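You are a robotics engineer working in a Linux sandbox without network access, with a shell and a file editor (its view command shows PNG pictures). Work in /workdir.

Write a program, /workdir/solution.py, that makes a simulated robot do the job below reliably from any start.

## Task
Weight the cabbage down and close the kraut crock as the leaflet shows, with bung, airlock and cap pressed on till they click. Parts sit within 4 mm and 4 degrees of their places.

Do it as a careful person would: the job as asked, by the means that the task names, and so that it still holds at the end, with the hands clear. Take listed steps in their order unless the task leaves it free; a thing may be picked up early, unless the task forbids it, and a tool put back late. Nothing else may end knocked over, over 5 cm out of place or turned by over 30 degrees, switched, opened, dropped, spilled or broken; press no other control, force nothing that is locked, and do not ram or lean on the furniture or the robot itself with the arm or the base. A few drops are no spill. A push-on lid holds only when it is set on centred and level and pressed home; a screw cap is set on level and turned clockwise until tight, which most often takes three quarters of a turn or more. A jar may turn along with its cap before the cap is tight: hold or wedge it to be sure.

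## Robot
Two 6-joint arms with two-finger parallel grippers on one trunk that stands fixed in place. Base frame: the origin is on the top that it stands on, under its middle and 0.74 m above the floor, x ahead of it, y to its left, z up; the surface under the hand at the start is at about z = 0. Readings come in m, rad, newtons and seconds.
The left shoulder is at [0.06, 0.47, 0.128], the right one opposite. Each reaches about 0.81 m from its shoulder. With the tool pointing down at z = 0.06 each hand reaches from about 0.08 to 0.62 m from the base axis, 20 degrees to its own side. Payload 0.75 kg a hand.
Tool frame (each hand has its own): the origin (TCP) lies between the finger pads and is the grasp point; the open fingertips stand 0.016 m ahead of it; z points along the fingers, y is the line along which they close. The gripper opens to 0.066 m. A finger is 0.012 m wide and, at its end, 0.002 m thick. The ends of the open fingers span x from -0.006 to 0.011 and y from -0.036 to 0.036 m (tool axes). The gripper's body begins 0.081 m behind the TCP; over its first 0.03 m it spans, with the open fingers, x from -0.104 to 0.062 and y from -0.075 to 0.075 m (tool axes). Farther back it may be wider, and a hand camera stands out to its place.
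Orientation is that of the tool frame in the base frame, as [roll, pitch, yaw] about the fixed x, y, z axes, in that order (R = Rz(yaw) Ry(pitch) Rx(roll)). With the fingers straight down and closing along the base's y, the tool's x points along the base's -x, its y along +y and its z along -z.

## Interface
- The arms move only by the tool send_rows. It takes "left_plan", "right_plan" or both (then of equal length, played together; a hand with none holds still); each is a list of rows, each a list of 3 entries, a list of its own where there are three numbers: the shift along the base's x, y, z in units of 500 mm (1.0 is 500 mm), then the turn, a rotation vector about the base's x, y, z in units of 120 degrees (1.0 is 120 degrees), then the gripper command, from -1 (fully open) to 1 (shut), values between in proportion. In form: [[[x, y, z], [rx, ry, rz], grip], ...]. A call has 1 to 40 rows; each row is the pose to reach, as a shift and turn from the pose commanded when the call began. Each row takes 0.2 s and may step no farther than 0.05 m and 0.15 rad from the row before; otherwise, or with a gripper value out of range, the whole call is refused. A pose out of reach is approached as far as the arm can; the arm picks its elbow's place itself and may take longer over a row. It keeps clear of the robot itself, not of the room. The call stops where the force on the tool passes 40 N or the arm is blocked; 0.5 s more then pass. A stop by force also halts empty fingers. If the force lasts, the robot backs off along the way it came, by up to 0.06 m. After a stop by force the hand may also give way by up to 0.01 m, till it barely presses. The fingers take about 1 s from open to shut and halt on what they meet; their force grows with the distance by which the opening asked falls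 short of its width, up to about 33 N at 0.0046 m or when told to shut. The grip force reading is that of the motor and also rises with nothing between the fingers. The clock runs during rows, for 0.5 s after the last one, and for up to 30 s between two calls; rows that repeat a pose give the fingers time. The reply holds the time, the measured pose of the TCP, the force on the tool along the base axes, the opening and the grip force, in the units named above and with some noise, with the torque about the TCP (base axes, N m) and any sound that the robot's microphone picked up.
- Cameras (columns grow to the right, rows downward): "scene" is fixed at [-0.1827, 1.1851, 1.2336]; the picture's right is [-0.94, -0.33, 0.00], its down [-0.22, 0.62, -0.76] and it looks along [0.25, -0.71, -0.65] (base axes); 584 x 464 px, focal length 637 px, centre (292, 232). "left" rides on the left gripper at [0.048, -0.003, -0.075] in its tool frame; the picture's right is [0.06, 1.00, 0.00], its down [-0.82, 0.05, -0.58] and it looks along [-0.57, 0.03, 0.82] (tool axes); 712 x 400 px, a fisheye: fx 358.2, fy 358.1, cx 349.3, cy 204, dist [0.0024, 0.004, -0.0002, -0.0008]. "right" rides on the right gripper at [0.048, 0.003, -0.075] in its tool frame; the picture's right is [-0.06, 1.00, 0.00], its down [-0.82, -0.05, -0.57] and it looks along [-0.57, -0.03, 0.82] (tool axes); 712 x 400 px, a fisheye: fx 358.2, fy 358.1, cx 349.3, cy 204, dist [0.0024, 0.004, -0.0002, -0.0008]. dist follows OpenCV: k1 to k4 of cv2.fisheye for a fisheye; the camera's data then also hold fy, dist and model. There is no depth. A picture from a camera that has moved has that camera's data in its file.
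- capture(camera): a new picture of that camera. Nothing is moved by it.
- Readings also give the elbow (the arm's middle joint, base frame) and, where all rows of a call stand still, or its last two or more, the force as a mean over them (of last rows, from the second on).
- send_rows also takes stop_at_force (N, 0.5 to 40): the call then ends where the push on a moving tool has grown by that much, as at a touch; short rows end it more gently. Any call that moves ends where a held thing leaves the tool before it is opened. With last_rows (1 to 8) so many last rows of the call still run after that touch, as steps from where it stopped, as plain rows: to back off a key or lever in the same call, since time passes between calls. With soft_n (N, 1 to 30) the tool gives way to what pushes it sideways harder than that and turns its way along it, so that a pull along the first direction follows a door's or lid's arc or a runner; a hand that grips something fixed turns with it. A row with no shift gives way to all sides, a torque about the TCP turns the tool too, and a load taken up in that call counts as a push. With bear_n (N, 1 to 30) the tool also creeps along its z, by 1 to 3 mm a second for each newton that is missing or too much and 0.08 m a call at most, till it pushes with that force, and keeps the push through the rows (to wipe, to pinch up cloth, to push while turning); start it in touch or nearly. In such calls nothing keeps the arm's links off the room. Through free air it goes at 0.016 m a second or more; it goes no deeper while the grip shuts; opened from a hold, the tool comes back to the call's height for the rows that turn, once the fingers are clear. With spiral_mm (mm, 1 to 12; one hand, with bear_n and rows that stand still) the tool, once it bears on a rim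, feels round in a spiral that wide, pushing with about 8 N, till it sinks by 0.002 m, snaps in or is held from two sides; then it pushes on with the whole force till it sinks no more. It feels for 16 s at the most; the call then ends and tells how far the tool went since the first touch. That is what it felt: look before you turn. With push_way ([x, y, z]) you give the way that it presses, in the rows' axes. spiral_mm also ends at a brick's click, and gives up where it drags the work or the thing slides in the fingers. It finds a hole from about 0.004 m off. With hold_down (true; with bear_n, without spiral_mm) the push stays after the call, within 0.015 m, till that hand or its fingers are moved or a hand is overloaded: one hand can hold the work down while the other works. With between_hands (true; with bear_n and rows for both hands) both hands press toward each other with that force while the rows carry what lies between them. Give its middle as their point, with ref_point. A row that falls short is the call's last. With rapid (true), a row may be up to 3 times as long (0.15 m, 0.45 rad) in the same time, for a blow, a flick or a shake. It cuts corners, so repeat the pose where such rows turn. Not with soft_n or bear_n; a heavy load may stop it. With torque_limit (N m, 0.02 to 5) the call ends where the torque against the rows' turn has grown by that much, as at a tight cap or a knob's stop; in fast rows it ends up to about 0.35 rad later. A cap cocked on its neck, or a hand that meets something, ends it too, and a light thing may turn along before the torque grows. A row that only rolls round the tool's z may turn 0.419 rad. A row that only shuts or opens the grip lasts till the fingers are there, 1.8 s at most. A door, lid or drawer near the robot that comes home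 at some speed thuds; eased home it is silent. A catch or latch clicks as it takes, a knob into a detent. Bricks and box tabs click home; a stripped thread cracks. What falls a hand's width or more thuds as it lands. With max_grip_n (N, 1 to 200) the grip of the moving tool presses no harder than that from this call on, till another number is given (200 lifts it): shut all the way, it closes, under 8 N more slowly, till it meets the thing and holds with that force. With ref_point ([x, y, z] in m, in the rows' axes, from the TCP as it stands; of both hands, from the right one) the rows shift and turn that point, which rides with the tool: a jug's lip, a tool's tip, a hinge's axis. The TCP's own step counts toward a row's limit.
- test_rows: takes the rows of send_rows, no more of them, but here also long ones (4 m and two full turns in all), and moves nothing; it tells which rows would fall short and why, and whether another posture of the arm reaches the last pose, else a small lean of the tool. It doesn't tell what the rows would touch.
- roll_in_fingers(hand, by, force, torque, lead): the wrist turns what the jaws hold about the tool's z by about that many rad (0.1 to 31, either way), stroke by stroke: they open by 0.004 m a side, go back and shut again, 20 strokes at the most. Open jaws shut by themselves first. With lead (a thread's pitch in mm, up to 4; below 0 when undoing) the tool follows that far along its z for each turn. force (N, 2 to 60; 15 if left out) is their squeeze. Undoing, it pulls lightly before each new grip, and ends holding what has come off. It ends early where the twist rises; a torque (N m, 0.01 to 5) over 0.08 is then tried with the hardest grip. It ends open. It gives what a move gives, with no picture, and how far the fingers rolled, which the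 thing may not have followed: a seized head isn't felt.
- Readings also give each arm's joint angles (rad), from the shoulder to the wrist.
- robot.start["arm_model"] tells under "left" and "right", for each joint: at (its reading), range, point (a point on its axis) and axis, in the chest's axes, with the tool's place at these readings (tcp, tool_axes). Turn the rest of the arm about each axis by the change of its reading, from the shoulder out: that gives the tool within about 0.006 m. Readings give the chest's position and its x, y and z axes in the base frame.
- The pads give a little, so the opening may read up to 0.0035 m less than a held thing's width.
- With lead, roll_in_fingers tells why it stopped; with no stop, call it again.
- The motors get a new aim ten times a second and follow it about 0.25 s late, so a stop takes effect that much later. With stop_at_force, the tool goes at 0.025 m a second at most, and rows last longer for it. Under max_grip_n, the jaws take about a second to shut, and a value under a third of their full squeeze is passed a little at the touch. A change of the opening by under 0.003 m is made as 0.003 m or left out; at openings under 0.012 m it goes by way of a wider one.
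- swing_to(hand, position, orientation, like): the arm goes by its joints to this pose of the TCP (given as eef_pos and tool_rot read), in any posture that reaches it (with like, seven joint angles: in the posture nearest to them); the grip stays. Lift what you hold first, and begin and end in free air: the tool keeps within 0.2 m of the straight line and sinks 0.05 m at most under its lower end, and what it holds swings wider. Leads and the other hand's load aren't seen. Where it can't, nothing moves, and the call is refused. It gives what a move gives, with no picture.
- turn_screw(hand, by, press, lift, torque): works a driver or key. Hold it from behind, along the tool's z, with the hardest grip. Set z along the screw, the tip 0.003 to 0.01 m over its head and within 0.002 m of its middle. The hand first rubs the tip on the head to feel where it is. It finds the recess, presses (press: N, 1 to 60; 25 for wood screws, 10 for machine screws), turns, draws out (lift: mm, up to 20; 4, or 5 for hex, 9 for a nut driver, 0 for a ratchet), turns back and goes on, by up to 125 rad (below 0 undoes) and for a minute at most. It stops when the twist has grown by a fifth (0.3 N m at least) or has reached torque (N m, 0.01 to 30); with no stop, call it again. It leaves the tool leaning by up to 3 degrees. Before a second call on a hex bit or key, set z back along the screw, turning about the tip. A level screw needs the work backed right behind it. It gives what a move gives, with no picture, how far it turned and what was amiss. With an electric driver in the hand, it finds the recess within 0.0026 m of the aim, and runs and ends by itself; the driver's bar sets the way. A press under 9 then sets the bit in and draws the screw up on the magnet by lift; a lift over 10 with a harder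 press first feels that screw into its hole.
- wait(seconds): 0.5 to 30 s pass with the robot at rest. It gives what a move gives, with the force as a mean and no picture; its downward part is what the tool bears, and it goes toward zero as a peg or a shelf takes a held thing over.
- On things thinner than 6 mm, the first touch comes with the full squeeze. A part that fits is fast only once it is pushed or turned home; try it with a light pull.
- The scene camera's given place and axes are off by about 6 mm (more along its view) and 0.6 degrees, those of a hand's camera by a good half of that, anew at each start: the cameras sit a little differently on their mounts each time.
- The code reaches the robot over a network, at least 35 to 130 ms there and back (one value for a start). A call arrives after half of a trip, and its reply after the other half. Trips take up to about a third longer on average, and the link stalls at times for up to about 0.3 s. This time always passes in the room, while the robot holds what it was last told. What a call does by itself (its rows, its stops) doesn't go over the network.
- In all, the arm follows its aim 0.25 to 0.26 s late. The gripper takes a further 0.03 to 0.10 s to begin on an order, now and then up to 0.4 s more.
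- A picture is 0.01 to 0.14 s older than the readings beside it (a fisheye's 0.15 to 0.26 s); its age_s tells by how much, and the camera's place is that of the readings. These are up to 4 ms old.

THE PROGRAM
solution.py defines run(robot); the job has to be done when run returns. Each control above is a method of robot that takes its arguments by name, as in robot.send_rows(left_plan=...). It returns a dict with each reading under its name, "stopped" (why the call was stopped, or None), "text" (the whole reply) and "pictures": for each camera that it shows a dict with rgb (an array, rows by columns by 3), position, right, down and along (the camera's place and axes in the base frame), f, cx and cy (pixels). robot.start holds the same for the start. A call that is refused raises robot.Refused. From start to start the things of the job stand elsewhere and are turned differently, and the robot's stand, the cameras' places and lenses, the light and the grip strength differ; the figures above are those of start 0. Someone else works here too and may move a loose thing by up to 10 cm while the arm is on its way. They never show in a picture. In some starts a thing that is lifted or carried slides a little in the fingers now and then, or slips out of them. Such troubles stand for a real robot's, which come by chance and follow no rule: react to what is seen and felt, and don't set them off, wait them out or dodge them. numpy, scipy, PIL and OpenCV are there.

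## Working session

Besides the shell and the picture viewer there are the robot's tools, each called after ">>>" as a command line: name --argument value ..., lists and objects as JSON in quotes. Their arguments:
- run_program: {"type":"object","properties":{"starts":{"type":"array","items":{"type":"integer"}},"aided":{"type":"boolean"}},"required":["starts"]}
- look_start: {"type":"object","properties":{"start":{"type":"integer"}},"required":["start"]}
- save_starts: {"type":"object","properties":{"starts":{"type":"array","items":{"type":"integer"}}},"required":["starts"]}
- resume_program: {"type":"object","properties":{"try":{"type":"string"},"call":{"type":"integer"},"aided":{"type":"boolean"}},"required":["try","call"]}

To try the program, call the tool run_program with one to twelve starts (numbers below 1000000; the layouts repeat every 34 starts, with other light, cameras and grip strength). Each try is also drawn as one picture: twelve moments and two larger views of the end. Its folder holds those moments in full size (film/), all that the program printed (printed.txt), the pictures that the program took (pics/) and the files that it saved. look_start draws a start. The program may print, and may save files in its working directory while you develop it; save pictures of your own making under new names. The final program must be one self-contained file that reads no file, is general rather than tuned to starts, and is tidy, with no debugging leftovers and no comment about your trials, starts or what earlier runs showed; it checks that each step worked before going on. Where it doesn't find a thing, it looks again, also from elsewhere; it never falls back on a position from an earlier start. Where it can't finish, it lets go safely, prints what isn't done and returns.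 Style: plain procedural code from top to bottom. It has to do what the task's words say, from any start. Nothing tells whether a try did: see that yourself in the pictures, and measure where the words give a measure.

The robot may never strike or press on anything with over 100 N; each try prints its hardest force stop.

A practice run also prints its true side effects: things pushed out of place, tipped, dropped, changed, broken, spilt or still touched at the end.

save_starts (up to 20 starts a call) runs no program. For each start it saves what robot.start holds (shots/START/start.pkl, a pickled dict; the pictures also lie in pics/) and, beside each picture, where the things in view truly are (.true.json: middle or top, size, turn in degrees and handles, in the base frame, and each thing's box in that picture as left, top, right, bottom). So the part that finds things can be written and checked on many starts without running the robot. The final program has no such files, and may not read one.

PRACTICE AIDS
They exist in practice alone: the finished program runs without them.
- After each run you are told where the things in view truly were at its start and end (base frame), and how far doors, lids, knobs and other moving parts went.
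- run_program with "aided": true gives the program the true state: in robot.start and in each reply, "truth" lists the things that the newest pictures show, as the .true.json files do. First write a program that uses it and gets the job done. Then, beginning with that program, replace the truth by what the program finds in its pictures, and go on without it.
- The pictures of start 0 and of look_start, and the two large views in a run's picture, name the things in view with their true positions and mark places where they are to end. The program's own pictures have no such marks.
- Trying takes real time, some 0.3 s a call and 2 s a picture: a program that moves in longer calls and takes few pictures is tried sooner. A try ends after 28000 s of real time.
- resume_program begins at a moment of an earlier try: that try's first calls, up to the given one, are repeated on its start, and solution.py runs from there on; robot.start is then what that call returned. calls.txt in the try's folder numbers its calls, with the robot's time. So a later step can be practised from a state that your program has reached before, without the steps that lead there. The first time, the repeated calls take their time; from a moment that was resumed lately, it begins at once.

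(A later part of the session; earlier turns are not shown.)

```bash
cd /workdir && cat src/50_find.py src/60_grips.py
```

```text
# ---------------------------------------------------------------- finding the things

CELL = 0.004
# A part may have come to rest on the table, the gasket's rest, the drying block, in the crock, on the lid or on the airlock.
REST_HEIGHT = 0.016
FLOORS = (0, REST_HEIGHT, 0.03, 0.075, 0.132, 0.225)
TABLE = corners(np.arange(205) * CELL - 0.06, np.arange(425) * CELL - 0.85, (0,)).reshape(205, 425, 3)


def signs(tint, height, tilts=(0,), period=0, sure=1.3):
    return SimpleNamespace(tint=np.array(tint) * (1, 1, 0.25), height=height, tilts=tilts, period=period, sure=sure)


# What gives a thing away: its section at this height, which differs from the table by this tint (log of red over green,
# of green over blue and of brightness). Then the tilts it may rest at, the turn after which it looks alike, and the
# evidence that is enough.
SIGNS = {"follower": signs((0.01, 0.15, 0.38), 0.0065, period=60),
         "gasket": signs((0.63, 0.11, -0.07), 0.002),
         "cap": signs((0.02, 1.0, 0.15), 0.008),
         "lid": signs((-0.1, -0.08, 0.4), 0.0105),
         "crock": signs((-0.12, -0.03, 0.3), 0.12),
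         "weight": signs((0.23, 0.18, -0.42), 0.015, period=360),
         "cabbage": signs((-0.28, 0.18, 0.29), 0.068, sure=0.55),
         "tamper": signs((0.1, 0.28, 0.15), 0.045),
         "salt box": signs((0.11, -0.04, -0.32), 0.107, period=180, sure=1.1),
         "leaflet": signs((-0.13, -0.13, 0.59), 0.004, period=360),
         "block": signs((0.02, 0.15, 0.39), 0.027, period=180),
         "rest": signs((0.07, 0.21, 0.21), 0.004, period=180),
         "float": signs((0.9, 0.02, -0.29), 0.016, (0, 90)),
         "bung": signs((-0.13, -0.2, -0.63), 0.017, (0, 180, 70, 90)),
         "airlock": signs((-0.2, -0.2, 0.45), 0.0177, (90,))}


def grain(image, faint):
    """The edges of an image: the cosine and sine of twice their angle, which fade where the edge is faint."""
    across, down = (np.atleast_3d(cv2.Sobel(image, -1, *order, scale=0.125)) for order in ((1, 0), (0, 1)))
    xx, xy, yy = (np.sum(a * b, 2) for a, b in ((across, across), (across, down), (down, down)))
    return np.array([xx - yy, 2 * xy]) / (xx + yy + faint ** 2)


def plan_view(pictures, height, tint):
    """Maps of the level at this height, as means over the pictures: likeness to the tint, and edges."""
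    total, views = np.zeros((3, *TABLE.shape[:2])), np.zeros(TABLE.shape[:2])
    for picture in pictures:
        points = moved(inv(camera_of(picture)), TABLE + height * Z)
        shown = (norm(points, axis=-1) < 0.65) & (points[..., 2] > 0.1)
        shown[shown] = in_view(picture, points[shown])
        if shown.sum() > 300:
            logs = np.log(sample(cv2.GaussianBlur(picture.rgb, (0, 0), 1.3), project(picture, points)) + 8.0)
            colours = logs @ np.array([[1, 0, 1 / 12], [-1, 1, 1 / 12], [0, -1, 1 / 12]])
            likeness = np.exp(-3 * np.sum((colours - np.median(colours[shown], 0) - tint) ** 2, -1) / (tint @ tint))
            weight = cv2.erode(shown * 1.0, None) * 0.15 / np.maximum(np.sum(points ** 2, -1), 0.09)
            total += weight * np.array([likeness, *grain(logs, 0.07)])
            views += weight
    return total / (views + 0.2)


def resting_poses(kind, floor):
    """The poses in which the kind may rest at this height."""
    poses = []
    for tilt in SIGNS[kind].tilts:
        period = 360 if tilt % 180 else SIGNS[kind].period or 1
        for yaw in np.arange(0, period, 15 if SHAPES[kind].extent < 0.15 else 4):
            pose = frame(turn(Z, yaw * DEG) @ turn(Y, tilt * DEG))
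            poses.append(shifted(pose, (floor - (moved(pose, SHAPES[kind].skin)[:, 2].min() if tilt else 0)) * Z))
    return poses


def candidates(kind, pictures, floor):
    """Spots where the pictures show something like the kind, best first: their strength and the likeliest poses."""
    height, poses = floor + SIGNS[kind].height, resting_poses(kind, floor)
    maps, reach = plan_view(pictures, height, SIGNS[kind].tint), int(SHAPES[kind].extent / CELL) + 6
    steps = np.arange(-reach, reach + 1) * CELL
    level, strengths = corners(steps, steps, (height,)).reshape(len(steps), -1, 3), []

    def section_of(pose):
        distance = np.min([distance_to(solid, moved(inv(pose), level)) for solid in SHAPES[kind].solids], 0)
        return np.clip(0.5 - distance / CELL, 0, 1), (CELL < distance) & (distance < 5 * CELL)

    for pose in poses:
        pose[:2, 3] -= level[section_of(pose)[0] > 0.5].mean(0)[:2]
        section, around = section_of(pose)
        outline = grain(section, 0.3)
        kernels = [section / section.sum() - 0.7 * around / around.sum(), *outline / norm(outline, axis=0).sum()]
        strengths.append(sum(cv2.filter2D(layer, -1, kernel, borderType=cv2.BORDER_CONSTANT)
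                             for layer, kernel in zip(maps, kernels)))
    strengths, poses = np.array(strengths), np.array(poses)
    best, level_poses = strengths.max(0), np.abs(poses[:, 2, 2]) > 0.99
    peaks = np.argwhere(best >= cv2.dilate(best, np.ones((11, 11))))
    return [(best[i, j], shifted(poses[np.argsort(-strengths[:, i, j] - level_poses)[:16 if reach < 25 else 6]], TABLE[i, j]))
            for i, j in sorted(peaks, key=lambda cell: -best[tuple(cell)])[:5]]


def best_views(thing, pictures):
    """The pictures that show a fair part of the thing, those that show it best first."""
    merits = []
    for picture in pictures:
        pose = inv(camera_of(picture)) @ pose_of(thing)
        share = shown_edges(picture, thing, pose)[1] if norm(pose[:3, 3]) < 0.75 else 0
        merits.append((share > 0.3) * share / norm(pose[:3, 3]))
    return [pictures[k] for k in np.argsort(merits)[::-1] if merits[k] > 0]


def best_trials(thing, pictures, poses, first_views):
    """Try the poses on the best pictures and the likeliest three on more; gives their evidence and fitted poses."""
    thing.site.anchor = poses[0]
    views, firsts, trials = best_views(thing, pictures)[:first_views], [], []
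    for thing.site.anchor in poses:
        firsts.append(rehearse(thing, views)[0].sum())
    for thing.site.anchor in poses[np.argsort(firsts)[::-1][:3]]:
        qualities, pose = rehearse(thing, best_views(thing, pictures)[:5])
        trials.append(SimpleNamespace(evidence=np.sum(qualities - 0.28), qualities=qualities, site=thing.site, pose=pose))
    return trials


def tumbled_poses(kind, resting):
    """Poses in all attitudes at the spot of a resting pose."""
    skin = SHAPES[kind].skin
    poses = frame(Rotation.create_group("I").as_matrix() @ turn((0.2, 0.3, 0.1)))
    poses = poses[poses[:, 2, 2] > 0] if kind in ("gasket", *CUPS) else poses
    here, there = moved(resting, skin), moved(poses, skin)
    return shifted(poses, np.c_[here[:, :2].mean(0) - there[..., :2].mean(1), here[:, 2].min() - there[..., 2].min(1)])


def find(name, pictures, floors, may_lean=False):
    """Enter the thing if the pictures show it resting at one of these heights; if not, gives the likeliest spots."""
    kind, trials = name.rstrip(" 12"), []
    spots = [(strength, poses) for floor in floors for strength, poses in candidates(kind, pictures, floor)
             if floor <= REST_HEIGHT or room_around(poses[:1, :3, 3] * (1, 1, 0) + floor * Z)[0] < min(floor - 0.005, SHAPES[kind].extent)]
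    spots = sorted(spots, key=lambda spot: -spot[0])[:5]
    doubt = 0.02 if kind in ("leaflet", "cabbage") else 0.008
    thing = add_thing(name, kind, frame(), spread((doubt, doubt, 0.0005), (0.4, 0.4, 7)))

    def consider(strength, poses, first_views):
        for trial in best_trials(thing, pictures, poses, first_views):
            trial.evidence += strength
            trials.append(trial)
        return max(trials, key=lambda trial: trial.evidence)

    for strength, poses in spots:
        if kind == "leaflet":
            poses = np.concatenate([poses[:2] @ frame(origin=slide * X) for slide in np.arange(-3, 4) * 0.04])
        if not trials or strength > 0.6 * spots[0][0] or best.evidence < SIGNS[kind].sure:
            best = consider(strength, poses, 6 if kind == "leaflet" else 1)
    if may_lean and (best.evidence < SIGNS[kind].sure or best.qualities.mean() < 0.55):
        thing.site = site(frame(), spread(0.008, 12))
        for strength, poses in spots[:2]:
            best = consider(strength - 0.4, np.concatenate([poses[:6], tumbled_poses(kind, poses[0])]), 1)
    world.trials = sorted(trials, key=lambda trial: -trial.evidence)
    note('  find', name, [(round(float(t.evidence), 2), t.qualities.round(2).tolist(), (t.pose[:3, 3] * 1e3).round().tolist(), round(angle_between(t.pose[:3, 2], Z) / DEG)) for t in (best, *[t for t in world.trials if norm(t.pose[:3, 3] - best.pose[:3, 3]) > 0.07 or t.site is not best.site][:1])])
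    if best.evidence < SIGNS[kind].sure:
        del world.things[name]
        return [poses[0, :3, 3] for _, poses in spots]
    thing.site, thing.site.anchor = best.site, best.pose
    if kind in ("crock", *HOLDS):
        for picture in best_views(thing, pictures)[:6]:
            accept(sight(picture, thing))
        calibrate()
    return []


def scan(hand, pictures, count):
    """Add pictures, taken from high up, of what those so far show least well."""
    cells = TABLE[25:180:8, 50:-50:8].reshape(-1, 3) + 0.015 * Z
    side = 1 if hand == "left" else -1

    def merits(picture):
        points = moved(inv(camera_of(picture)), cells)
        return in_view(picture, points) * 0.15 / np.maximum(np.sum(points ** 2, 1), 0.15)

    def merits_at(posture):
        arms = arms_now()
        arms[hand].read = posture - joints(hand) + arms[hand].read
        return merits(SimpleNamespace(**{**vars(pictures[-1]), "arms": arms}))

    rest(other(hand))
    pictures.append(look(hand))
    postures = DICE.uniform((-1.5, -0.7, 0.9, -0.5, 1.4, -1.2), (0.3, 0.3, 1.9, 0.5, 2.05, 1.2), (4000, 6))
    postures *= (side, 1, 1, side, 1, side)
    heights = tool_at(hand, postures)[:, 2, 3]
    postures = postures[(0.29 < heights) & (heights < 0.34)]
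    postures = postures[is_free(hand, postures, [REST])][:200]
    gains = np.array([merits_at(posture) for posture in postures]) * (side * cells[:, 1] > -0.1)
    for _ in range(count):
        need = np.exp(-sum(map(merits, pictures)))
        if go_to_any(hand, postures[np.argsort(-gains @ need)]):
            pictures.append(look(hand))


def nearer_hand(spot):
    """The hand that gets to a spot best; the other one makes way."""
    hand = "left" if spot[1] > 0 else "right"
    rest(other(hand))
    return hand


def peek(spot, pictures, count):
    """Add close pictures of a spot."""
    hand, nearest = nearer_hand(spot), max(0.2, world.headroom + 0.13 - spot[2])
    pictures += [look(hand) for _ in tour(hand, spot, count, (nearest, nearest + 0.1), (50, 85))]


def search(name, hint):
    """Look for a thing where it was last, and then everywhere."""
    pictures = []
    peek(hint, pictures, 4)
    spots = find(name, pictures, FLOORS, may_lean=True)
    if spots:
        for hand in HANDS:
            scan(hand, pictures, 4)
        spots = find(name, pictures, FLOORS)
    if spots:
        for spot in spots[:3]:
            peek(spot, pictures, 2)
        spots = find(name, pictures, FLOORS, may_lean=True)
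    if spots:
        raise Trouble(f"the {name} is nowhere to be seen")


def hollowness(picture, thing, pose):
    """How much darker than its wall a cup's foot looks, weighted by how well the picture shows it."""
    radius, pose = CUPS[thing.kind][0], inv(camera_of(picture)) @ pose
    wall = moved(pose, arc(radius, 0, 40)[:, :3])
    inside = moved(pose, np.vstack([arc(share * radius, 0, 20)[:, :3] for share in (0.4, 0.7)]))
    bright, dark = (np.percentile(sample(picture.rgb, project(picture, points))[:, 0], share)
                    for points, share in ((wall, 60), (inside, 25)))
    note('    end', unit(pose[:3, 3]) @ pose[:3, 2], in_view(picture, wall, thing).mean(), bright, dark)
    return (np.log((bright + 5) / (dark + 5)) - 0.11) * unit(pose[:3, 3]) @ pose[:3, 2] * in_view(picture, wall, thing).mean()


def look_into_ends(thing):
    """A cup's outline is the same either way round: find out which of its ends is the open one."""
    over = frame(turn(X, np.pi), CUPS[thing.kind][1] * Z)
    middle = moved(pose_of(thing), thing.shape.skin).mean(0)
    hand, signs_of_foot = nearer_hand(middle), [0, 0]
    for k, end in enumerate((np.eye(4), over)):
        postures = views_of(hand, middle, (0.15, 0.22), (20, 85))
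        facing = -unit((tool_at(hand, postures) @ MOUNT[hand])[:, :3, 3] - middle) @ (pose_of(thing) @ end)[:3, 2]
        if go_to_any(hand, postures[np.argsort(-facing)[:np.sum(facing > 0.35)]]):
            picture = look(hand)
            if accept(sight(picture, thing)):
                signs_of_foot[k] = hollowness(picture, thing, pose_of(thing) @ end)
    note('   ends', signs_of_foot)
    if signs_of_foot[1] > signs_of_foot[0]:
        resite(thing, pose_of(thing) @ over, spread(0.001, 2))


# ---------------------------------------------------------------- choosing how to hold a part

SPINS = frame(turn(Z, np.arange(24) * 15 * DEG))
APPROACH, GAP = 0.05, 0.005


def grips_of(thing):
    """Tool poses in the thing's frame that pinch it, and a cost for each."""
    width, points, depths = HOLDS[thing.kind]
    options = [(point, depth, flip, lean) for point in points for depth in depths
               for flip in ((0, np.pi) if point[1] else (0,)) for lean in np.arange(-180, 180, 7.5) * DEG]
    grips = np.array([frame(turn(Z, flip) @ turn(Y, np.pi + lean), point) @ frame(origin=(-0.0035, 0, depth - FINGER[0, 0]))
                      for point, depth, flip, lean in options])
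    costs = np.array([0.004 / depth + 80 * norm(np.subtract(point, points[0])) for point, depth, _, _ in options])
    fingers, palm = moved(grips, finger_points(width + GAP)), moved(grips, PALM[:, :3])
    free = np.all([(distance_to(solid, fingers).min(1) > 0.001) & (distance_to(solid, palm) > PALM[:, 3] + 0.004).all(1)
                   for solid in thing.shape.solids], 0)
    return grips[free], costs[free]


def finger_room(poses, thing, gap):
    return room_around(moved(poses, finger_points(HOLDS[thing.kind][0] + 2 * gap)), skip=[thing]).min(-1)


def strain(hand, poses, ways_out, thing, gap):
    """A cost for holding the thing with the tool at these poses, come to along ways_out; infinite if it can't be."""
    costs = np.zeros(poses.shape[:-2])
    for share in (0, 1, 0.4, 0.15):
        there = frame(poses[..., :3, :3], poses[..., :3, 3] + share * ways_out)
        postures = joints_for(hand, there)
        costs += 0.03 / np.maximum(joint_room(postures), 1e-9) + 0.11 / (postures[..., 2] - 0.19)
        costs += np.exp(-4 * np.sum((postures[..., None, :] - world.arms[hand].mishaps) ** 2, -1)).sum(-1) / 2
        left = costs < 50
        costs[left] += (0.0004 / np.maximum(finger_room(there[left], thing, 0.0005) - 0.0005, 1e-9)
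                        + 0.0004 / np.maximum(finger_room(there[left], thing, gap) - 0.0008, 0.0002)
                        + 0.004 / np.maximum(arm_room(hand, postures[left], skip=[thing]) - 0.006, 1e-9))
    return np.where(costs < 50, costs + 2 * (1 + poses[..., 2, 2]), np.inf)


def ways_to_pick(hand, thing, grips):
    """For each grip the best turn of the thing about its own axis, as the tool's pose, and its cost."""
    spins = SPINS[:1] if thing.kind == "weight" else SPINS
    poses = pose_of(thing) @ spins[:, None] @ grips
    costs = strain(hand, poses, -APPROACH * poses[..., :3, 2], thing, GAP) + 8 * np.abs(poses[..., 2, 1])
    return poses[costs.argmin(0), np.arange(len(grips))], costs.min(0)


def plans_for(hand, thing, goals):
    """For each goal pose the best way to bring the thing there with this hand."""
    grips, costs = grips_of(thing)
    picks, pick_costs = ways_to_pick(hand, thing, grips)
    usable = np.isfinite(pick_costs)
    if not usable.any():
        return [SimpleNamespace(cost=np.inf) for _ in goals]
    grips, picks, costs = grips[usable], picks[usable], (costs + pick_costs)[usable]
    costs = costs + strain(hand, goals[:, None] @ grips, hover_height(thing, goals[0]) * Z, thing, GAP / 2)
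    return [SimpleNamespace(hand=hand, pick=picks[k], grip=inv(pose_of(thing)) @ picks[k], place=goal @ grips[k], cost=row[k],
                            goal=goal @ grips[k] @ inv(picks[k]) @ pose_of(thing))
            for goal, row, k in zip(goals, costs, costs.argmin(1))]


def hover_height(thing, goal):
    """How far over its goal the thing is clear of everything beside it."""
    skin = moved(goal, thing.shape.skin)
    lifts = np.arange(0.012, 0.1, 0.002)
    return next((lift for lift in lifts if room_around(skin + lift * Z, skip=[thing]).min() > 0.011), lifts[-1])
```

```bash
cd /workdir && cat src/70_handling.py src/80_job.py
```

```text
# ---------------------------------------------------------------- picking and placing

# How a part sits in the fingers, in the tool's axes: as it was gripped, or after sliding.
FIRM = spread((0.0007, 0.0004, 0.0007), (1, 1, 1.5))
SLID = spread((0.003, 0.0005, 0.004), (2.5, 8, 4))


def site_in_hand(hand, pose, prior):
    pivot = inv(twist(np.eye(3), pose[:3, 3])) @ twist(np.eye(3), 0.01 * Z)
    return site(pose, pivot @ prior @ pivot.T, hand)


def is_holding(hand):
    arm = world.arms[hand]
    width = HOLDS[arm.load.kind][0]
    if arm.squeeze < 5:
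        grip(hand, 0)
    return arm.squeeze > 5 and 0.45 * width < arm.width < width + 0.005


def check_hold(hand):
    if not is_holding(hand):
        raise Trouble(f"the {world.arms[hand].load.name} is not in the fingers")


def gauge(hand, cameras, *beside):
    """Measure how the load sits in the fingers; gives the things seen. It has slid or swung only if that fits clearly better."""
    thing, pictures = world.arms[hand].load, [look(camera) for camera in cameras]
    seen = [fixed.name for fixed in beside if [accept(sight(picture, fixed)) for picture in pictures].count(True)]
    held = own_pose(thing.site)
    firm, slid = site_in_hand(hand, held, FIRM), site_in_hand(hand, held, SLID)

    def trial(place, swing, handicap):
        thing.site, place.anchor = place, frame(turn(Y, swing), 0.01 * Z) @ shifted(held, -0.01 * Z)
        return rehearse(thing, pictures)[0].mean() - handicap, place, place.anchor

    trials = [trial(firm, 0, 0), trial(slid, 0, 0.05)]
    thing.site = firm
    if max(merit for merit, _, _ in trials) < 0.21 and best_views(thing, pictures):
        trials += [trial(slid, side * swing * DEG, 0.21) for swing in range(10, 100, 10) for side in (1, -1)]
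    _, thing.site, thing.site.anchor = max(trials, key=lambda trial: trial[0])
    seen += [thing.name] * any([accept(sight(picture, thing)) for picture in pictures])
    calibrate()
    note('    gauge', cameras, np.array([t[0] for t in trials]) * 100, step_to(held, own_pose(thing.site)) * 1e3, seen)
    compare(world.robot, thing.name)
    return seen


def approach(plan):
    world.arms[plan.hand].opening = OPEN
    travel(plan.hand, joints_for(plan.hand, plan.pick @ frame(origin=-APPROACH * Z)))


def pick(plan, thing):
    """From the approach pose, make sure of the thing, pinch it and lift it."""
    hand, arm = plan.hand, world.arms[plan.hand]
    for backs in ((0.025,), (0.01, 0)):
        if thing.name not in observe(hand, thing):
            miss(thing)
        goal = pose_of(thing) @ plan.grip
        way = goal @ frame(origin=-np.linspace(0, 0.02, 5)[:, None] * Z)
        gap = max((GAP, 0.0035, 0.002, 0.001), key=lambda gap: min(finger_room(way, thing, gap).min(), 0.002) + 0.5 * gap)
        arm.opening = HOLDS[thing.kind][0] + 2 * gap
        for back in backs:
            glide(hand, goal @ frame(origin=-back * Z))
    settle(hand, goal)
    # The closing fingers bring the part to their middle.
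    held = inv(tool(hand)) @ pose_of(thing)
    lift = hover_height(thing, pose_of(thing))
    thing.site, arm.load = site_in_hand(hand, shifted(held, -(held @ plan.grip)[1, 3] * Y), FIRM), thing
    grip(hand, 0)
    note('gripped', thing.name, arm.width, arm.squeeze, step_to(goal, tool(hand)) * 1e3)
    check_hold(hand)
    glide(hand, shifted(tool(hand), max(lift, 0.03) * Z))
    check_hold(hand)


def align(thing, goal, lift):
    """The tool pose that brings the held thing to this height over the goal."""
    return shifted(goal, lift * Z) @ inv(own_pose(thing.site))


def best_goal(hand, goals):
    """Of these goal poses, the one that the load gets to best as it is held."""
    thing = world.arms[hand].load
    costs = strain(hand, align(thing, goals, 0), hover_height(thing, goals[0]) * Z, thing, GAP / 2)
    if not np.isfinite(costs.min()):
        raise Trouble(f"the {thing.name} can't be set down as it is held")
    return goals[costs.argmin()]


def lower(hand, goal, force, past):
    """Lower the load in short steps until it clicks, bears with this force or is that far past the goal."""
    arm, push, clicks = world.arms[hand], 0, world.clicks
    height = step_to(goal, pose_of(arm.load))[2]
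    while height > 0.001 - past and push < 1.3 * force + 12 and world.clicks == clicks:
        aim = max(height - 0.004, -past) if force < 10 else height - 0.0025
        reply = follow(hand, [joints_for(hand, align(arm.load, goal, aim))] * 2, push or None)
        before, height = height, step_to(goal, pose_of(arm.load))[2]
        note('      lower', push, step_to(goal, pose_of(arm.load)) * 1e3, arm.force, arm.width, reply.get('heard'))
        check_hold(hand)
        if before - height > 0.001:
            push = max(push - 2, 0)
        elif push and arm.force[2] > (force if height < 0.006 else 10):
            break
        else:
            push += 3
    return height


def let_go(hand, lift):
    """Open the fingers and draw them off upward."""
    arm = world.arms[hand]
    thing = arm.load
    glide(hand, tool(hand), push=0)
    resite(thing, pose_of(thing), spread(0.002, 2))
    arm.load = None
    grip(hand, min(HOLDS[thing.kind][0] + 1.6 * GAP, OPEN))
    glide(hand, shifted(tool(hand), max(lift, 0.03) * Z))
    grip(hand, OPEN)


def set_down(hand, goal):
    """Put the load on the table and measure how it came to rest."""
    thing = world.arms[hand].load
    travel(hand, joints_for(hand, align(thing, goal, 0.03)))
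    check_hold(hand)
    gauge(hand, [hand])
    settle(hand, align(thing, goal, 0.008), 0.002)
    lower(hand, goal, 6, 0.006)
    let_go(hand, 0.04)
    resite(thing, goal, spread((0.003, 0.003, 0.0005), (1, 1, 4)))
    if observe(hand, thing).count(thing.name) + study(hand, 1, thing) < 2:
        lose(thing)


def lose(thing):
    """Forget where a thing is, but for a hint; till it is found the arms stay over its height. A crock takes its parts along."""
    spot = pose_of(thing)[:3, 3]
    riders = [world.things.pop(name) for name in world.placed if thing.kind == "crock"]
    world.headroom = max(world.headroom, 0.085, *(moved(pose_of(part), part.shape.skin)[:, 2].max()
                                                  for part in [thing, *riders] if thing.kind == "crock"))
    world.lost[thing.name] = SimpleNamespace(hint=spot * (1, 1, 0), riders=[(part, shifted(pose_of(part), -spot)) for part in riders])
    del world.things[thing.name]


def miss(thing):
    lose(thing)
    raise Trouble(f"the {thing.name} is not where it was")


# ---------------------------------------------------------------- the job

def step_of(name, support, height, drop=0.0, clicks=False):
    return SimpleNamespace(name=name, support=support, height=height, drop=drop, clicks=clicks)


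# The leaflet's steps: each part, what it sits on and how high, and from how far over its seat it is let go.
STEPS = [step_of("follower", "crock", 0.070),
         step_of("weight 1", "follower", 0.007),
         step_of("weight 2", "follower", 0.007),
         step_of("gasket", "crock", 0.122, drop=0.015),
         step_of("lid", "crock", 0.1193),
         step_of("bung", "lid", 0.0225, clicks=True),
         step_of("airlock", "bung", 0.0057, clicks=True),
         step_of("float", "airlock", 0.042, drop=0.024),
         step_of("cap", "airlock", 0.072, clicks=True)]
# The plainest things come first: finding them calibrates the arms for the rest.
SOUGHT = ["follower", "lid", "gasket", "cap", "weight 1", "weight 2", "crock", "float", "block", "cabbage 1", "cabbage 2",
          "tamper", "salt box", "leaflet", "rest", "bung", "airlock"]


def wake():
    """Raise both arms and find how each camera sits on its hand."""
    for hand in HANDS:
        resume(hand)
        sweep(hand, [joints(hand), np.r_[joints(hand)[0], REST[1:]], REST])
        fingers = SimpleNamespace(kind="fingers", shape=fingers_shape(world.arms[hand].width),
                                  site=site(np.eye(4), spread(0.0001, 0.05), hand))
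        accept(sight(look(hand), fingers))


def survey():
    """Find the parts and whatever may be in the way; parts that don't show yet count as lost."""
    pictures, spots = [], {}
    for count in (7, 3, 3):
        for hand in HANDS:
            scan(hand, pictures, count)
        for name in SOUGHT:
            if name not in world.things:
                spots[name] = find(name, pictures, [REST_HEIGHT if name == "gasket" else 0])
        if not any(spots.values()):
            break
    for name in ["crock"] + [step.name for step in STEPS]:
        if name not in world.things:
            world.lost[name] = SimpleNamespace(hint=spots[name][0] * (1, 1, 0), riders=[])
    world.headroom = 0.135 if world.lost else 0


def study_crock():
    """Measure the crock and what is in it with both hands; tells whether both saw it."""
    counts = []
    for hand in HANDS:
        rest(other(hand))
        counts.append(study(hand, 4, *(world.things[name] for name in ["crock", *world.placed])))
    if not all(counts):
        miss(world.things["crock"])
    return True


def seat_of(step):
    """The part's place; the second weight lies opposite the first."""
    seat = frame(origin=pose_of(world.things[step.support])[:3, 3] + step.height * Z)
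    if step.name == "weight 2":
        seat[:3, :3] = turn(Z, np.pi + np.arctan2(*pose_of(world.things["weight 1"])[1::-1, 0]))
    return seat


def seats_of(step):
    """The poses in which the part may be let go."""
    seats = shifted(seat_of(step), step.drop * Z) @ SPINS
    if step.name == "weight 1":
        costs = [np.minimum([plan.cost for plan in best_plans(weight, seats)], placing_costs(weight, seats) + 20)
                 for weight in (world.things["weight 1"], world.things["weight 2"])]
        return seats[[np.argmin(costs[0] + np.roll(costs[1], len(seats) // 2))]]
    return seats[:1] if step.name == "weight 2" else seats


def best_plans(thing, goals):
    return [min(pair, key=lambda plan: plan.cost) for pair in zip(*(plans_for(hand, thing, goals) for hand in HANDS))]


def placing_costs(thing, goals):
    """What it costs to set the thing at each goal, if it could be gripped at will."""
    grips, costs = grips_of(thing)
    lift = hover_height(thing, goals[0]) * Z
    return np.min([(costs + strain(hand, goals[:, None] @ grips, lift, thing, GAP / 2)).min(1) for hand in HANDS], 0)


def free_poses(thing, count):
    """Some poses in which the thing may rest on a clear stretch of the table."""
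    spots = DICE.uniform((0.12, -0.45, 0), (0.5, 0.45, 0), (600, 3))
    ring = arc(thing.shape.extent, 0.02, 12)[:, :3]
    room = room_around(spots[:, None] + np.vstack([ring, ring * (0.4, 0.4, 1)]), skip=[thing]).min(1)
    for trace in world.lost.values():
        room -= norm(spots - trace.hint, axis=1) < 0.18 + thing.shape.extent
    spots = spots[np.argsort(-room, kind="stable")[:max(np.sum(room > 0.015), 5)]]
    poses = np.array(resting_poses(thing.kind, 0))
    poses = SPINS[DICE.integers(len(SPINS), size=count)] @ poses[DICE.integers(len(poses), size=count)]
    return shifted(poses, spots[DICE.integers(len(spots), size=count)])


def relay_plan(thing, seats, limit):
    """A way to lay the thing elsewhere on the table, from where it can be brought to its seat."""
    firsts = sorted(best_plans(thing, free_poses(thing, 300)), key=lambda plan: plan.cost)
    here, best = thing.site, None
    for first in firsts[:40]:
        if first.cost < limit:
            thing.site = SimpleNamespace(anchor=first.goal, value=np.zeros(6), holder=None)
            total = first.cost + min(plan.cost for plan in best_plans(thing, seats[::2]))
            if total < limit:
                limit, best = total, first
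    thing.site = here
    return best


def choose_plan(thing, seats):
    """The best move for the thing, and whether this only lays it ready for another grip."""
    plan = min(best_plans(thing, seats), key=lambda plan: plan.cost)
    relay = relay_plan(thing, seats, plan.cost - 3) if plan.cost > 16 else None
    note('==', thing.name, plan.cost, relay and relay.cost)
    if not np.isfinite((relay or plan).cost):
        raise Trouble(f"no way to grip the {thing.name} is free")
    return relay or plan, relay is not None


def post_observer(step, plan, poses):
    """The other arm gets out of the way of these tool poses and, if it can, watches the goal; gives the cameras to use."""
    postures, idle = list(joints_for(plan.hand, np.array(poses))), other(plan.hand)
    elevations = (45, 60) if step.name in ("follower", "weight 1", "weight 2") else (15, 35)
    return [idle] * watch(idle, plan.goal[:3, 3] + 0.02 * Z, elevations, postures) + [plan.hand]


def supports_of(step):
    return [world.things[name] for name in dict.fromkeys([step.support, "crock"])]


def insert(step, plan):
    """Bring the load over its seat and lower it in; gives its pose there and the cameras that see it."""
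    hand, goal = plan.hand, plan.goal
    thing = world.arms[hand].load
    gauge(hand, [hand])
    for _ in range(4):
        goal = best_goal(hand, goal[None] if thing.kind == "weight" else goal @ SPINS)
        lift = hover_height(thing, goal)
        travel(hand, joints_for(hand, align(thing, goal, lift + 0.005)))
        check_hold(hand)
        cameras = post_observer(step, plan, [align(thing, goal, 0), align(thing, goal, lift)])
        glide(hand, align(thing, goal, lift))
        if set(gauge(hand, cameras, *supports_of(step))) <= {thing.name}:
            miss(world.things["crock"])
        seat, clicks = shifted(seat_of(step), step.drop * Z), world.clicks
        goal = seat if step.name == "weight 2" else frame(goal[:3, :3], seat[:3, 3])
        if norm(step_to(tool(hand), align(thing, goal, lift)) * (1, 1, 1, 0.1, 0.1, 0.1)) > 0.02:
            continue
        settle(hand, align(thing, goal, lift - 0.007))
        note('aligned', step_to(goal, pose_of(thing)) * 1e3)
        height = lower(hand, goal, 33 if step.clicks else 8, 0 if step.drop else 0.01)
        if world.clicks > clicks if step.clicks else height < 0.004:
            let_go(hand, lift)
            return shifted(goal, -step.drop * Z), cameras
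        glide(hand, align(thing, goal, lift))
        gauge(hand, cameras)
    raise Trouble(f"the {thing.name} doesn't go home")


def is_seated(step, goal, cameras):
    """Look whether the part sits in its place; one that has not clicked and can't be seen there counts as lost."""
    thing = world.things[step.name]
    resite(thing, goal, spread(0.0005, 0.5) if step.clicks else spread(0.002, 2.5))
    wanted = thing, world.things[step.support]
    seen = sum(thing.name in observe(camera, *wanted) for camera in cameras)
    for hand in (cameras[-1], other(cameras[-1])):
        if seen < 2:
            rest(other(hand))
            seen += study(hand, 2, *wanted)
    error = step_to(seat_of(step), pose_of(thing))
    tilt = norm(error[3:]) if step.name == "weight 2" else angle_between(pose_of(thing)[:3, 2], Z)
    note('seated?', step.name, seen, error[:3] * 1e3, tilt / DEG)
    compare(world.robot, thing.name)
    if not seen and not step.clicks:
        miss(thing)
    return norm(error[:3]) < 0.0035 and (tilt < 3.8 * DEG or step.name == "float")


def attempt(step):
    """One go at a step; tells whether the part now sits in its place."""
    thing = world.things[step.name]
    plan, relay = choose_plan(thing, seats_of(step))
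    hand, idle = plan.hand, other(plan.hand)
    poses = [plan.pick, plan.pick @ frame(origin=-APPROACH * Z), plan.place, shifted(plan.place, hover_height(thing, plan.goal) * Z)]
    note('  ', hand, 'lean', angle_between(plan.pick[:3, 2], -Z) / DEG, angle_between(plan.place[:3, 2], -Z) / DEG, joints_for(hand, poses[0]), joints_for(hand, poses[2]))
    if relay or not is_free(idle, joints(idle)[None], list(joints_for(hand, np.array(poses))))[0]:
        rest(idle)
    approach(plan)
    if not relay and idle in post_observer(step, plan, poses):
        if not {step.support, "crock"} & set(observe(idle, *supports_of(step))):
            miss(world.things["crock"])
    pick(plan, thing)
    if relay:
        set_down(hand, plan.goal)
        return False
    return is_seated(step, *insert(step, plan))


def withdraw():
    """Lift clear what a hand still holds; what it doesn't hold any more is lost."""
    for hand, arm in world.arms.items():
        if arm.load and not is_holding(hand):
            lose(arm.load)
            arm.load = None
        if arm.load:
            glide(hand, shifted(tool(hand), hover_height(arm.load, pose_of(arm.load)) * Z))


def free_hands():
    """Put down what a hand still holds, and bring both arms to rest."""
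    for hand in sorted(HANDS, key=lambda hand: world.arms[hand].load is not None):
        arm = world.arms[hand]
        if arm.load:
            gauge(hand, [hand])
            set_down(hand, best_goal(hand, free_poses(arm.load, 1500)))
        arm.opening = OPEN
        rest(hand)


def find_lost():
    for name, trace in list(world.lost.items()):
        for hand in HANDS:
            rest(hand)
        search(name, trace.hint)
        thing = world.things[name]
        for part, offset in trace.riders:
            add_thing(part.name, part.kind, shifted(offset, pose_of(thing)[:3, 3]), spread((0.001, 0.001, 0.0005), (0.5, 0.5, 10)))
        del world.lost[name]
        world.headroom *= bool(world.lost)
        if name == "crock":
            study_crock()
        elif name in CUPS:
            look_into_ends(thing)


def persist(what, action, *arguments):
    """Repeat an action until it has worked; after trouble, first put things in order."""
    troubled = False
    for _ in range(10):
        try:
            withdraw()
            if troubled and not any(arm.load for arm in world.arms.values()):
                free_hands()
            find_lost()
            if troubled:
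                free_hands()
            troubled = False
            if not world.lost and action(*arguments):
                return
        except Trouble as trouble:
            print(f"{what}: {trouble}")
            troubled = True
            for hand, arm in world.arms.items():
                arm.mishaps = np.vstack([arm.mishaps, joints(hand)])
    raise Trouble(f"{what} did not work out")


def run(robot):
    begin(robot)
    try:
        wake()
        survey()
        persist("measuring the crock", study_crock)
        for step in STEPS:
            persist(f"placing the {step.name}", attempt, step)
            world.placed.append(step.name)
    except (Trouble, robot.Refused) as trouble:
        print(f"Stopped: {trouble}. Not done: {', '.join(step.name for step in STEPS[len(world.placed):])}.")
    try:
        withdraw()
        free_hands()
    except (Trouble, robot.Refused) as trouble:
        print(f"The arms are not at rest: {trouble}.")
```

```bash
cd /workdir && cat tools/dev.py tools/build.py tools/lib.py tools/ed.py tools/rep.py tools/plan1.py exp/full.py exp/drops.py; ls tools exp runs | head -120
```

```text
"""dev helpers appended to the sources"""
import pickle,os
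KIND={'kraut crock':'crock','wooden follower':'follower','half weight':'weight','rubber gasket':'gasket','crock lid':'lid','rubber bung':'bung','red float':'float','airlock cap':'cap','airlock':'airlock','drying block':'block','pickling salt box':'salt box','kraut tamper':'tamper','cabbage':'cabbage','leaflet':'leaflet','ring rest':'rest'}
def truth_pose(t):
    k=KIND[t['name']];c=np.array(t['centre']);R=turn(Z,t['yaw']*DEG)
    if k=='airlock' and t['tilt']>45:
        z=-R[:,0];return frame(np.array([np.cross(Z,z),Z,z]).T,c-z*0.041)
    if k=='weight': return frame(R,[*(c-R@[0,0.030,0])[:2],t['foot_top_z'][0]])
    return frame(R,[c[0],c[1],t['foot_top_z'][0]])
def truth_things(lists):
    seen={}
    for L in lists:
        for t in L:
            if t['name'] in KIND: seen[(t['name'],tuple(np.round(t['centre'],2)))]=t
    out={}
    for t in seen.values():
        k=KIND[t['name']];T=truth_pose(t)
        if any(kk==k and norm(TT[:3,3]-T[:3,3])<0.02 for kk,TT in out.values()): continue
        n=k if k not in('weight','cabbage') else k+str(1+sum(kk==k for kk,_ in out.values()));out[n]=(k,T)
    return out
class Rec:
    def __init__(s,robot): s.r=robot;s.start=robot.start;s.Refused=robot.Refused;s.log=[('start',{},robot.start,None)]
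    def __getattr__(s,n):
        def f(**kw):
            r=getattr(s.r,n)(**kw);s.log.append((n,kw,r,{h:(getattr(a,'aim',None),a.offsets.value.copy()) for h,a in world.arms.items()}));return r
        return f
    def save(s): pickle.dump(s.log,open('rec.pkl','wb'))
import time as _time
T0=_time.time()
def note(*a):
    if hasattr(world.robot,'log'): _print(f'[{len(world.robot.log)-1} {_time.time()-T0:.0f}s]',*[np.round(x,1) if isinstance(x,np.ndarray) else round(x,4) if isinstance(x,float) else x for x in a],flush=True,file=open('log.txt','a'))
_print=print
def print(*a,**k):
    _print(*a,**k)
    if hasattr(getattr(world,'robot',None),'log'):
        _print(*a,file=open('log.txt','a'),flush=True)
        w=dict(vars(world));w.pop('robot');pickle.dump(w,open(f'world_{len(world.robot.log)-1}.pkl','wb'))
np.set_printoptions(suppress=True,linewidth=200)
def truth_now(robot,kinds=None):
    r=[r for _,_,r,_ in robot.log if 'truth' in r][-1];return r['truth']
def aided_survey(robot):
    tr=[robot.start['truth']]
    for h,s in(('left',1),('right',-1)):
        resume(h);q=joints(h).copy();q[1:]=REST[1:];sweep(h,[joints(h),q]);tr.append(robot.capture(camera=h)['truth'])
        sweep(h,[joints(h),REST]);p=look(h);tr.append(truth_now(robot))
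        f=SimpleNamespace(name='fingers',kind='fingers',shape=fingers_shape(world.arms[h].width),site=site(np.eye(4),spread(1e-4,0.05),h))
        print('fingers',accept(sight(p,f)))
    tr.append(robot.capture(camera='scene')['truth'])
    for h,s in(('left',-1),('right',1)):
        sweep(h,[joints(h),REST+(s*0.8,0,0,0,-0.3,0)]);tr.append(robot.capture(camera=h)['truth']);sweep(h,[joints(h),REST])
    for n,(k,T) in truth_things(tr).items():
        add_thing(n,k,T,spread([.003,.003,.0003],[.1,.1,1]) if k!='airlock' else spread([.003,.003,.0005],[1,1,2]))
    T=world.things
    if 'rest' not in T: add_thing('rest','rest',frame(pose_of(T['gasket'])[:3,:3],pose_of(T['gasket'])[:3,3]*(1,1,0)))
    print(list(world.things))
_accept=accept
def accept(s):
    g=_accept(s)
    if s is not None and VERB[0]: print('      ',s.hand,[t.name for t in world.things.values() if t.site is s.site],f'q{s.quality:.2f} s{s.surprise:.0f} v{s.share:.2f}',g)
    return g
VERB=[0]
def compare(robot,name):
    if not any('truth' in r for _,_,r,_ in robot.log[-3:]): return
    t=world.things[name];P=pose_of(t);c=[x for x in truth_now(robot) if KIND.get(x['name'])==t.kind]
    if c:
        x=min(c,key=lambda x:norm(np.array(x['centre'])-P[:3,3]));note('   TRUTH',name,x['centre'],x['foot_top_z'],'tilt',x['tilt'],'yaw',x['yaw'],'| est',np.round(P[:3,3]*1e3,1),'tilt',round(angle_between(P[:3,2],Z)/DEG,1))

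_follow=follow;TRACK=[0]
def follow(hand,postures,push=None):
    a=tool(hand);r=_follow(hand,postures,push);arm=world.arms[hand]
    if TRACK[0]:
        G=tool_at(hand,postures[-1]);note('         trk',hand[0],len(postures),'move',step_to(a,G)[:3]*1e3,'miss',step_to(G,tool(hand))*1e3,'q',(joints(hand)-postures[-1])*1e3,'bias',arm.bias*1e3,'F',arm.force)
    return r

def aided_refind(robot,t):
    for h in HANDS:
        tr=[x for x in robot.capture(camera=h)['truth'] if KIND.get(x['name'])==t.kind]
        if tr:
            x=min(tr,key=lambda x:norm(np.array(x['centre'])-pose_of(t)[:3,3]));print('REFOUND',x);resite(t,truth_pose(x),spread(.002,1));return
import glob,sys
src=''.join(open(f).read() for f in sorted(glob.glob('/workdir/src/*.py')))
if len(sys.argv)>1: src+='\n\n'+open('/workdir/tools/dev.py').read()+'\n'+open(sys.argv[1]).read()
open('/workdir/solution.py','w').write(src)
import glob
for _f in sorted(glob.glob('/workdir/src/*.py'))+['/workdir/tools/dev.py','/workdir/tools/models.py']: exec(compile(open(_f).read(),_f,'exec'))
np.set_printoptions(suppress=True,linewidth=170,precision=2)
P='/workdir/src/'
def sub(p,a,b,n=1):
    p=p if p.startswith('/') else P+p;s=open(p).read();assert a in s,(p,a);open(p,'w').write(s.replace(a,b,n))
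def between(p,a,b,new):
    p=p if p.startswith('/') else P+p;s=open(p).read();i=s.index(a);j=s.index(b,i) if b else len(s);open(p,'w').write(s[:i]+new+s[j:])
import os,sys,glob,re,pickle
# compact report of runs: python tools/rep.py 019 [start]
for d in sorted(glob.glob(f'/workdir/runs/{sys.argv[1]}_start{sys.argv[2] if len(sys.argv)>2 else "*"}'),key=lambda d:int(d.split('start')[1])):
    s=int(d.split('start')[1]);L=open(d+'/log.txt' if os.path.exists(d+'/log.txt') else d+'/printed.txt').read().split('\n');o=[];tm=''
    for l in L:
        m=re.match(r'\[(\d+) (\d+)s\] (.*)',l)
        if m:
            tm=m.group(2);x=m.group(3)
            if x.startswith('=='):
                w=x.split();o.append('| '+''.join(w[1:-2])[:3]+w[-3][-1]*(w[-3] in'12')+f':{float(w[-2]):.0f}'+('R' if w[-1]!='None' else ''))
            if x.startswith('seated?'):
                v=[float(a) for a in re.search(r'\[(.*)\]',x).group(1).split()];o.append(f'({(v[0]**2+v[1]**2)**.5:.1f},{v[2]:.1f},{float(x.split()[-1]):.1f}°)')
        elif l and not l.startswith('   '): o.append(f'<<{l[:130]}>>'.replace('the commanded pose is now the measured one','').replace('was stopped: stopped in ',''))
    print(f'{s}(L{s%34},{tm}s)',' '.join(o))
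exec(open('/workdir/tools/lib.py').read())
import json,time,sys
def all_truths():
    f='/tmp/truths.pkl'
    if os.path.exists(f): return pickle.load(open(f,'rb'))
    D={s:truth_things([json.load(open(f))['things'] for f in glob.glob(f'/workdir/shots/{s}/pics/*.true.json')]) for s in range(34)}
    for r in glob.glob('/workdir/runs/01[67]_start*/rec.pkl'):
        D[int(r.split('start')[1].split('/')[0])%34]=truth_things([x['truth'] for _,_,x,_ in pickle.load(open(r,'rb')) if 'truth' in x])
    pickle.dump(D,open(f,'wb'));return D
def layout(s):
    begin(SimpleNamespace(start=pickle.load(open(f'/workdir/shots/{s}/start.pkl','rb'))));world.headroom=0
    for n,(k,T) in all_truths()[s].items():
        if k=='bung' and s==30: T=frame(turn(Y,np.pi),T[:3,3]+0.0278*Z)
        if k=='bung' and s==29: T=shifted(frame(turn(Z,-114*DEG))@[p for p in resting_poses('bung',0) if abs(p[2,2]-np.cos(70*DEG))<.01][0],T[:3,3])
        add_thing(n[:-1]+' '+n[-1] if n[-1] in '12' else n,k,T)
    for h in HANDS: world.arms[h].read=REST.copy()
    return world.things
if __name__=='__main__':
  for s in eval(sys.argv[1]):
    T=layout(s);o=f'{s:2d} ';t0=time.time()
    for step in STEPS:
        n=step.name
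        if n in T and 'weight 2' in T:
            t=T[n];o+=n[:3]+' '
            for k in range(4):
                try: p,relay=choose_plan(t,seats_of(step))
                except Trouble: o+='FAIL ';resite(t,seat_of(step),spread(.001,1));break
                o+=f"{p.hand[0]}{p.cost:.0f}/{angle_between(p.pick[:3,2],-Z)/DEG:.0f}/{angle_between(p.place[:3,2],-Z)/DEG:.0f}{'R' if relay else ''} "
                resite(t,shifted(p.goal,-step.drop*Z*(not relay)),spread(.001,1))
                if not relay: break
        else: o+=n[:3]+' --- ';add_thing(n,n.rstrip(' 12'),seat_of(step))
    print(o,round(time.time()-t0),flush=True)
_run=run
def run(robot):
    robot=Rec(robot)
    try: _run(robot)
    finally: robot.save()
def truth_of(robot,kind,near):
    c=[x for _,_,r,_ in robot.log[-12:] for x in r.get('truth',[]) if KIND.get(x['name'])==kind and x['foot_top_z'][0]<.04]
    return min(c[::-1],key=lambda x:round(norm(np.array(x['centre'])-near),1)) if c else None
def run(robot):
    robot=Rec(robot);begin(robot);R=np.random.default_rng(int(abs(robot.start['left_eef_pos'][1])*1e6));data=[]
    try:
        wake();survey()
        for name in ['gasket','weight 1','follower','lid','weight 2','cap','float','airlock','bung','gasket','cap','float','airlock','cap','float','bung']:
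            if name not in world.things: continue
            thing=world.things[name];P=pose_of(thing)
            goal=frame(origin=pose_of(world.things['crock'])[:3,3]+(.14 if thing.kind in('gasket','lid','weight','follower') else .25)*Z)@SPINS
            plan=min(best_plans(thing,goal),key=lambda p:p.cost)
            if not np.isfinite(plan.cost): note('NOPLAN',name,P[:3,3],angle_between(P[:3,2],Z)/DEG);continue
            h=plan.hand;arm=world.arms[h]
            try:
                approach(plan)
                if not pick(plan,thing): raise Trouble('not there')
                up=R.uniform(0,.07);side=np.r_[R.normal(0,.015,2),0]
                glide(h,shifted(tool(h),up*Z+side*up/.07),.025)
                hgt=pose_of(thing)[2,3];arm.opening=HOLDS[thing.kind][0]+R.uniform(.004,.012)
                glide(h,shifted(tool(h),.03*Z+side),.02);grip(h,0);note('DROP',name,round(hgt,3),arm.width)
            except Trouble as t: note('TROUBLE',name,t)
            if not arm.load: lose(thing)
            free_hands()
            if name not in world.lost: continue
            hint=world.lost.pop(name);pics=[];n0=len(robot.log);peek(hint*(1,1,0),pics,4)
            w=dict(vars(world));w.pop('robot');tr=truth_of(robot,thing.kind,hint)
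            pickle.dump((w,name,hint,[(p.hand,p.arms) for p in pics],[i for i in range(n0,len(robot.log)) if robot.log[i][0]=='capture'],tr),open(f'drop_{n0}.pkl','wb'))
            for floor in floors_of(name)[::-1]:
                if not find(name,pics,floor): break
            got=name in world.things and pose_of(world.things[name])
            note('RESULT',name,tr and (tr['centre'],tr['tilt'],tr['foot_top_z']),'|',got is not False and ((got[:3,3]*1e3).round(),round(angle_between(got[:3,2],Z)/DEG)))
            if got is False and tr: add_thing('x'+name,thing.kind,frame(origin=np.array(tr['centre'])))
            world.headroom=0
    except Trouble as t: print('END',t)
    finally: robot.save()
exp:
all1.py
collect.py
drops.py
full.py
press.py
selfcol.py
stair.py
surv.py

runs:
003_start5
004_start6
005_start6
006_start1
006_start12
006_start6
007_start1
008_start18
008_start29
009_start6
010_start18
011_start6
012_start18
013_start18
014_start18
015_start18
016_start34
016_start37
016_start39
016_start43
016_start46
016_start50
016_start53
016_start57
016_start60
016_start63
016_start64
016_start67
017_start69
017_start70
017_start72
017_start74
017_start77
017_start79
017_start83
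017_start87
017_start90
017_start93
017_start97
017_start98
018_start103
019_start104
019_start106
019_start108
019_start111
020_start138
020_start142
020_start145
020_start155
020_start165
020_start166
021_start170
021_start173
021_start175
021_start177
021_start178
021_start180
021_start181
021_start182
021_start183
021_start184
021_start185
021_start186
022_start187
022_start188
022_start190
022_start191
022_start192
022_start193
022_start194
022_start195

tools:
__pycache__
again.py
ba.py
base.py
build.py
cal1.py
cal2.py
cal3.py
cal4.py
calls.py
col.py
crops.py
det.py
dev.py
diag.py
dims.json
dims.py
dropdata.py
ed.py
errm.py
events.py
fing.py
handgeo.py
lay.py
lib.py
mem.sh
models.py
mont.py
plan0.py
plan1.py
raw.py
refind.py
rep.py
replay.py
sag.py
sc.py
```

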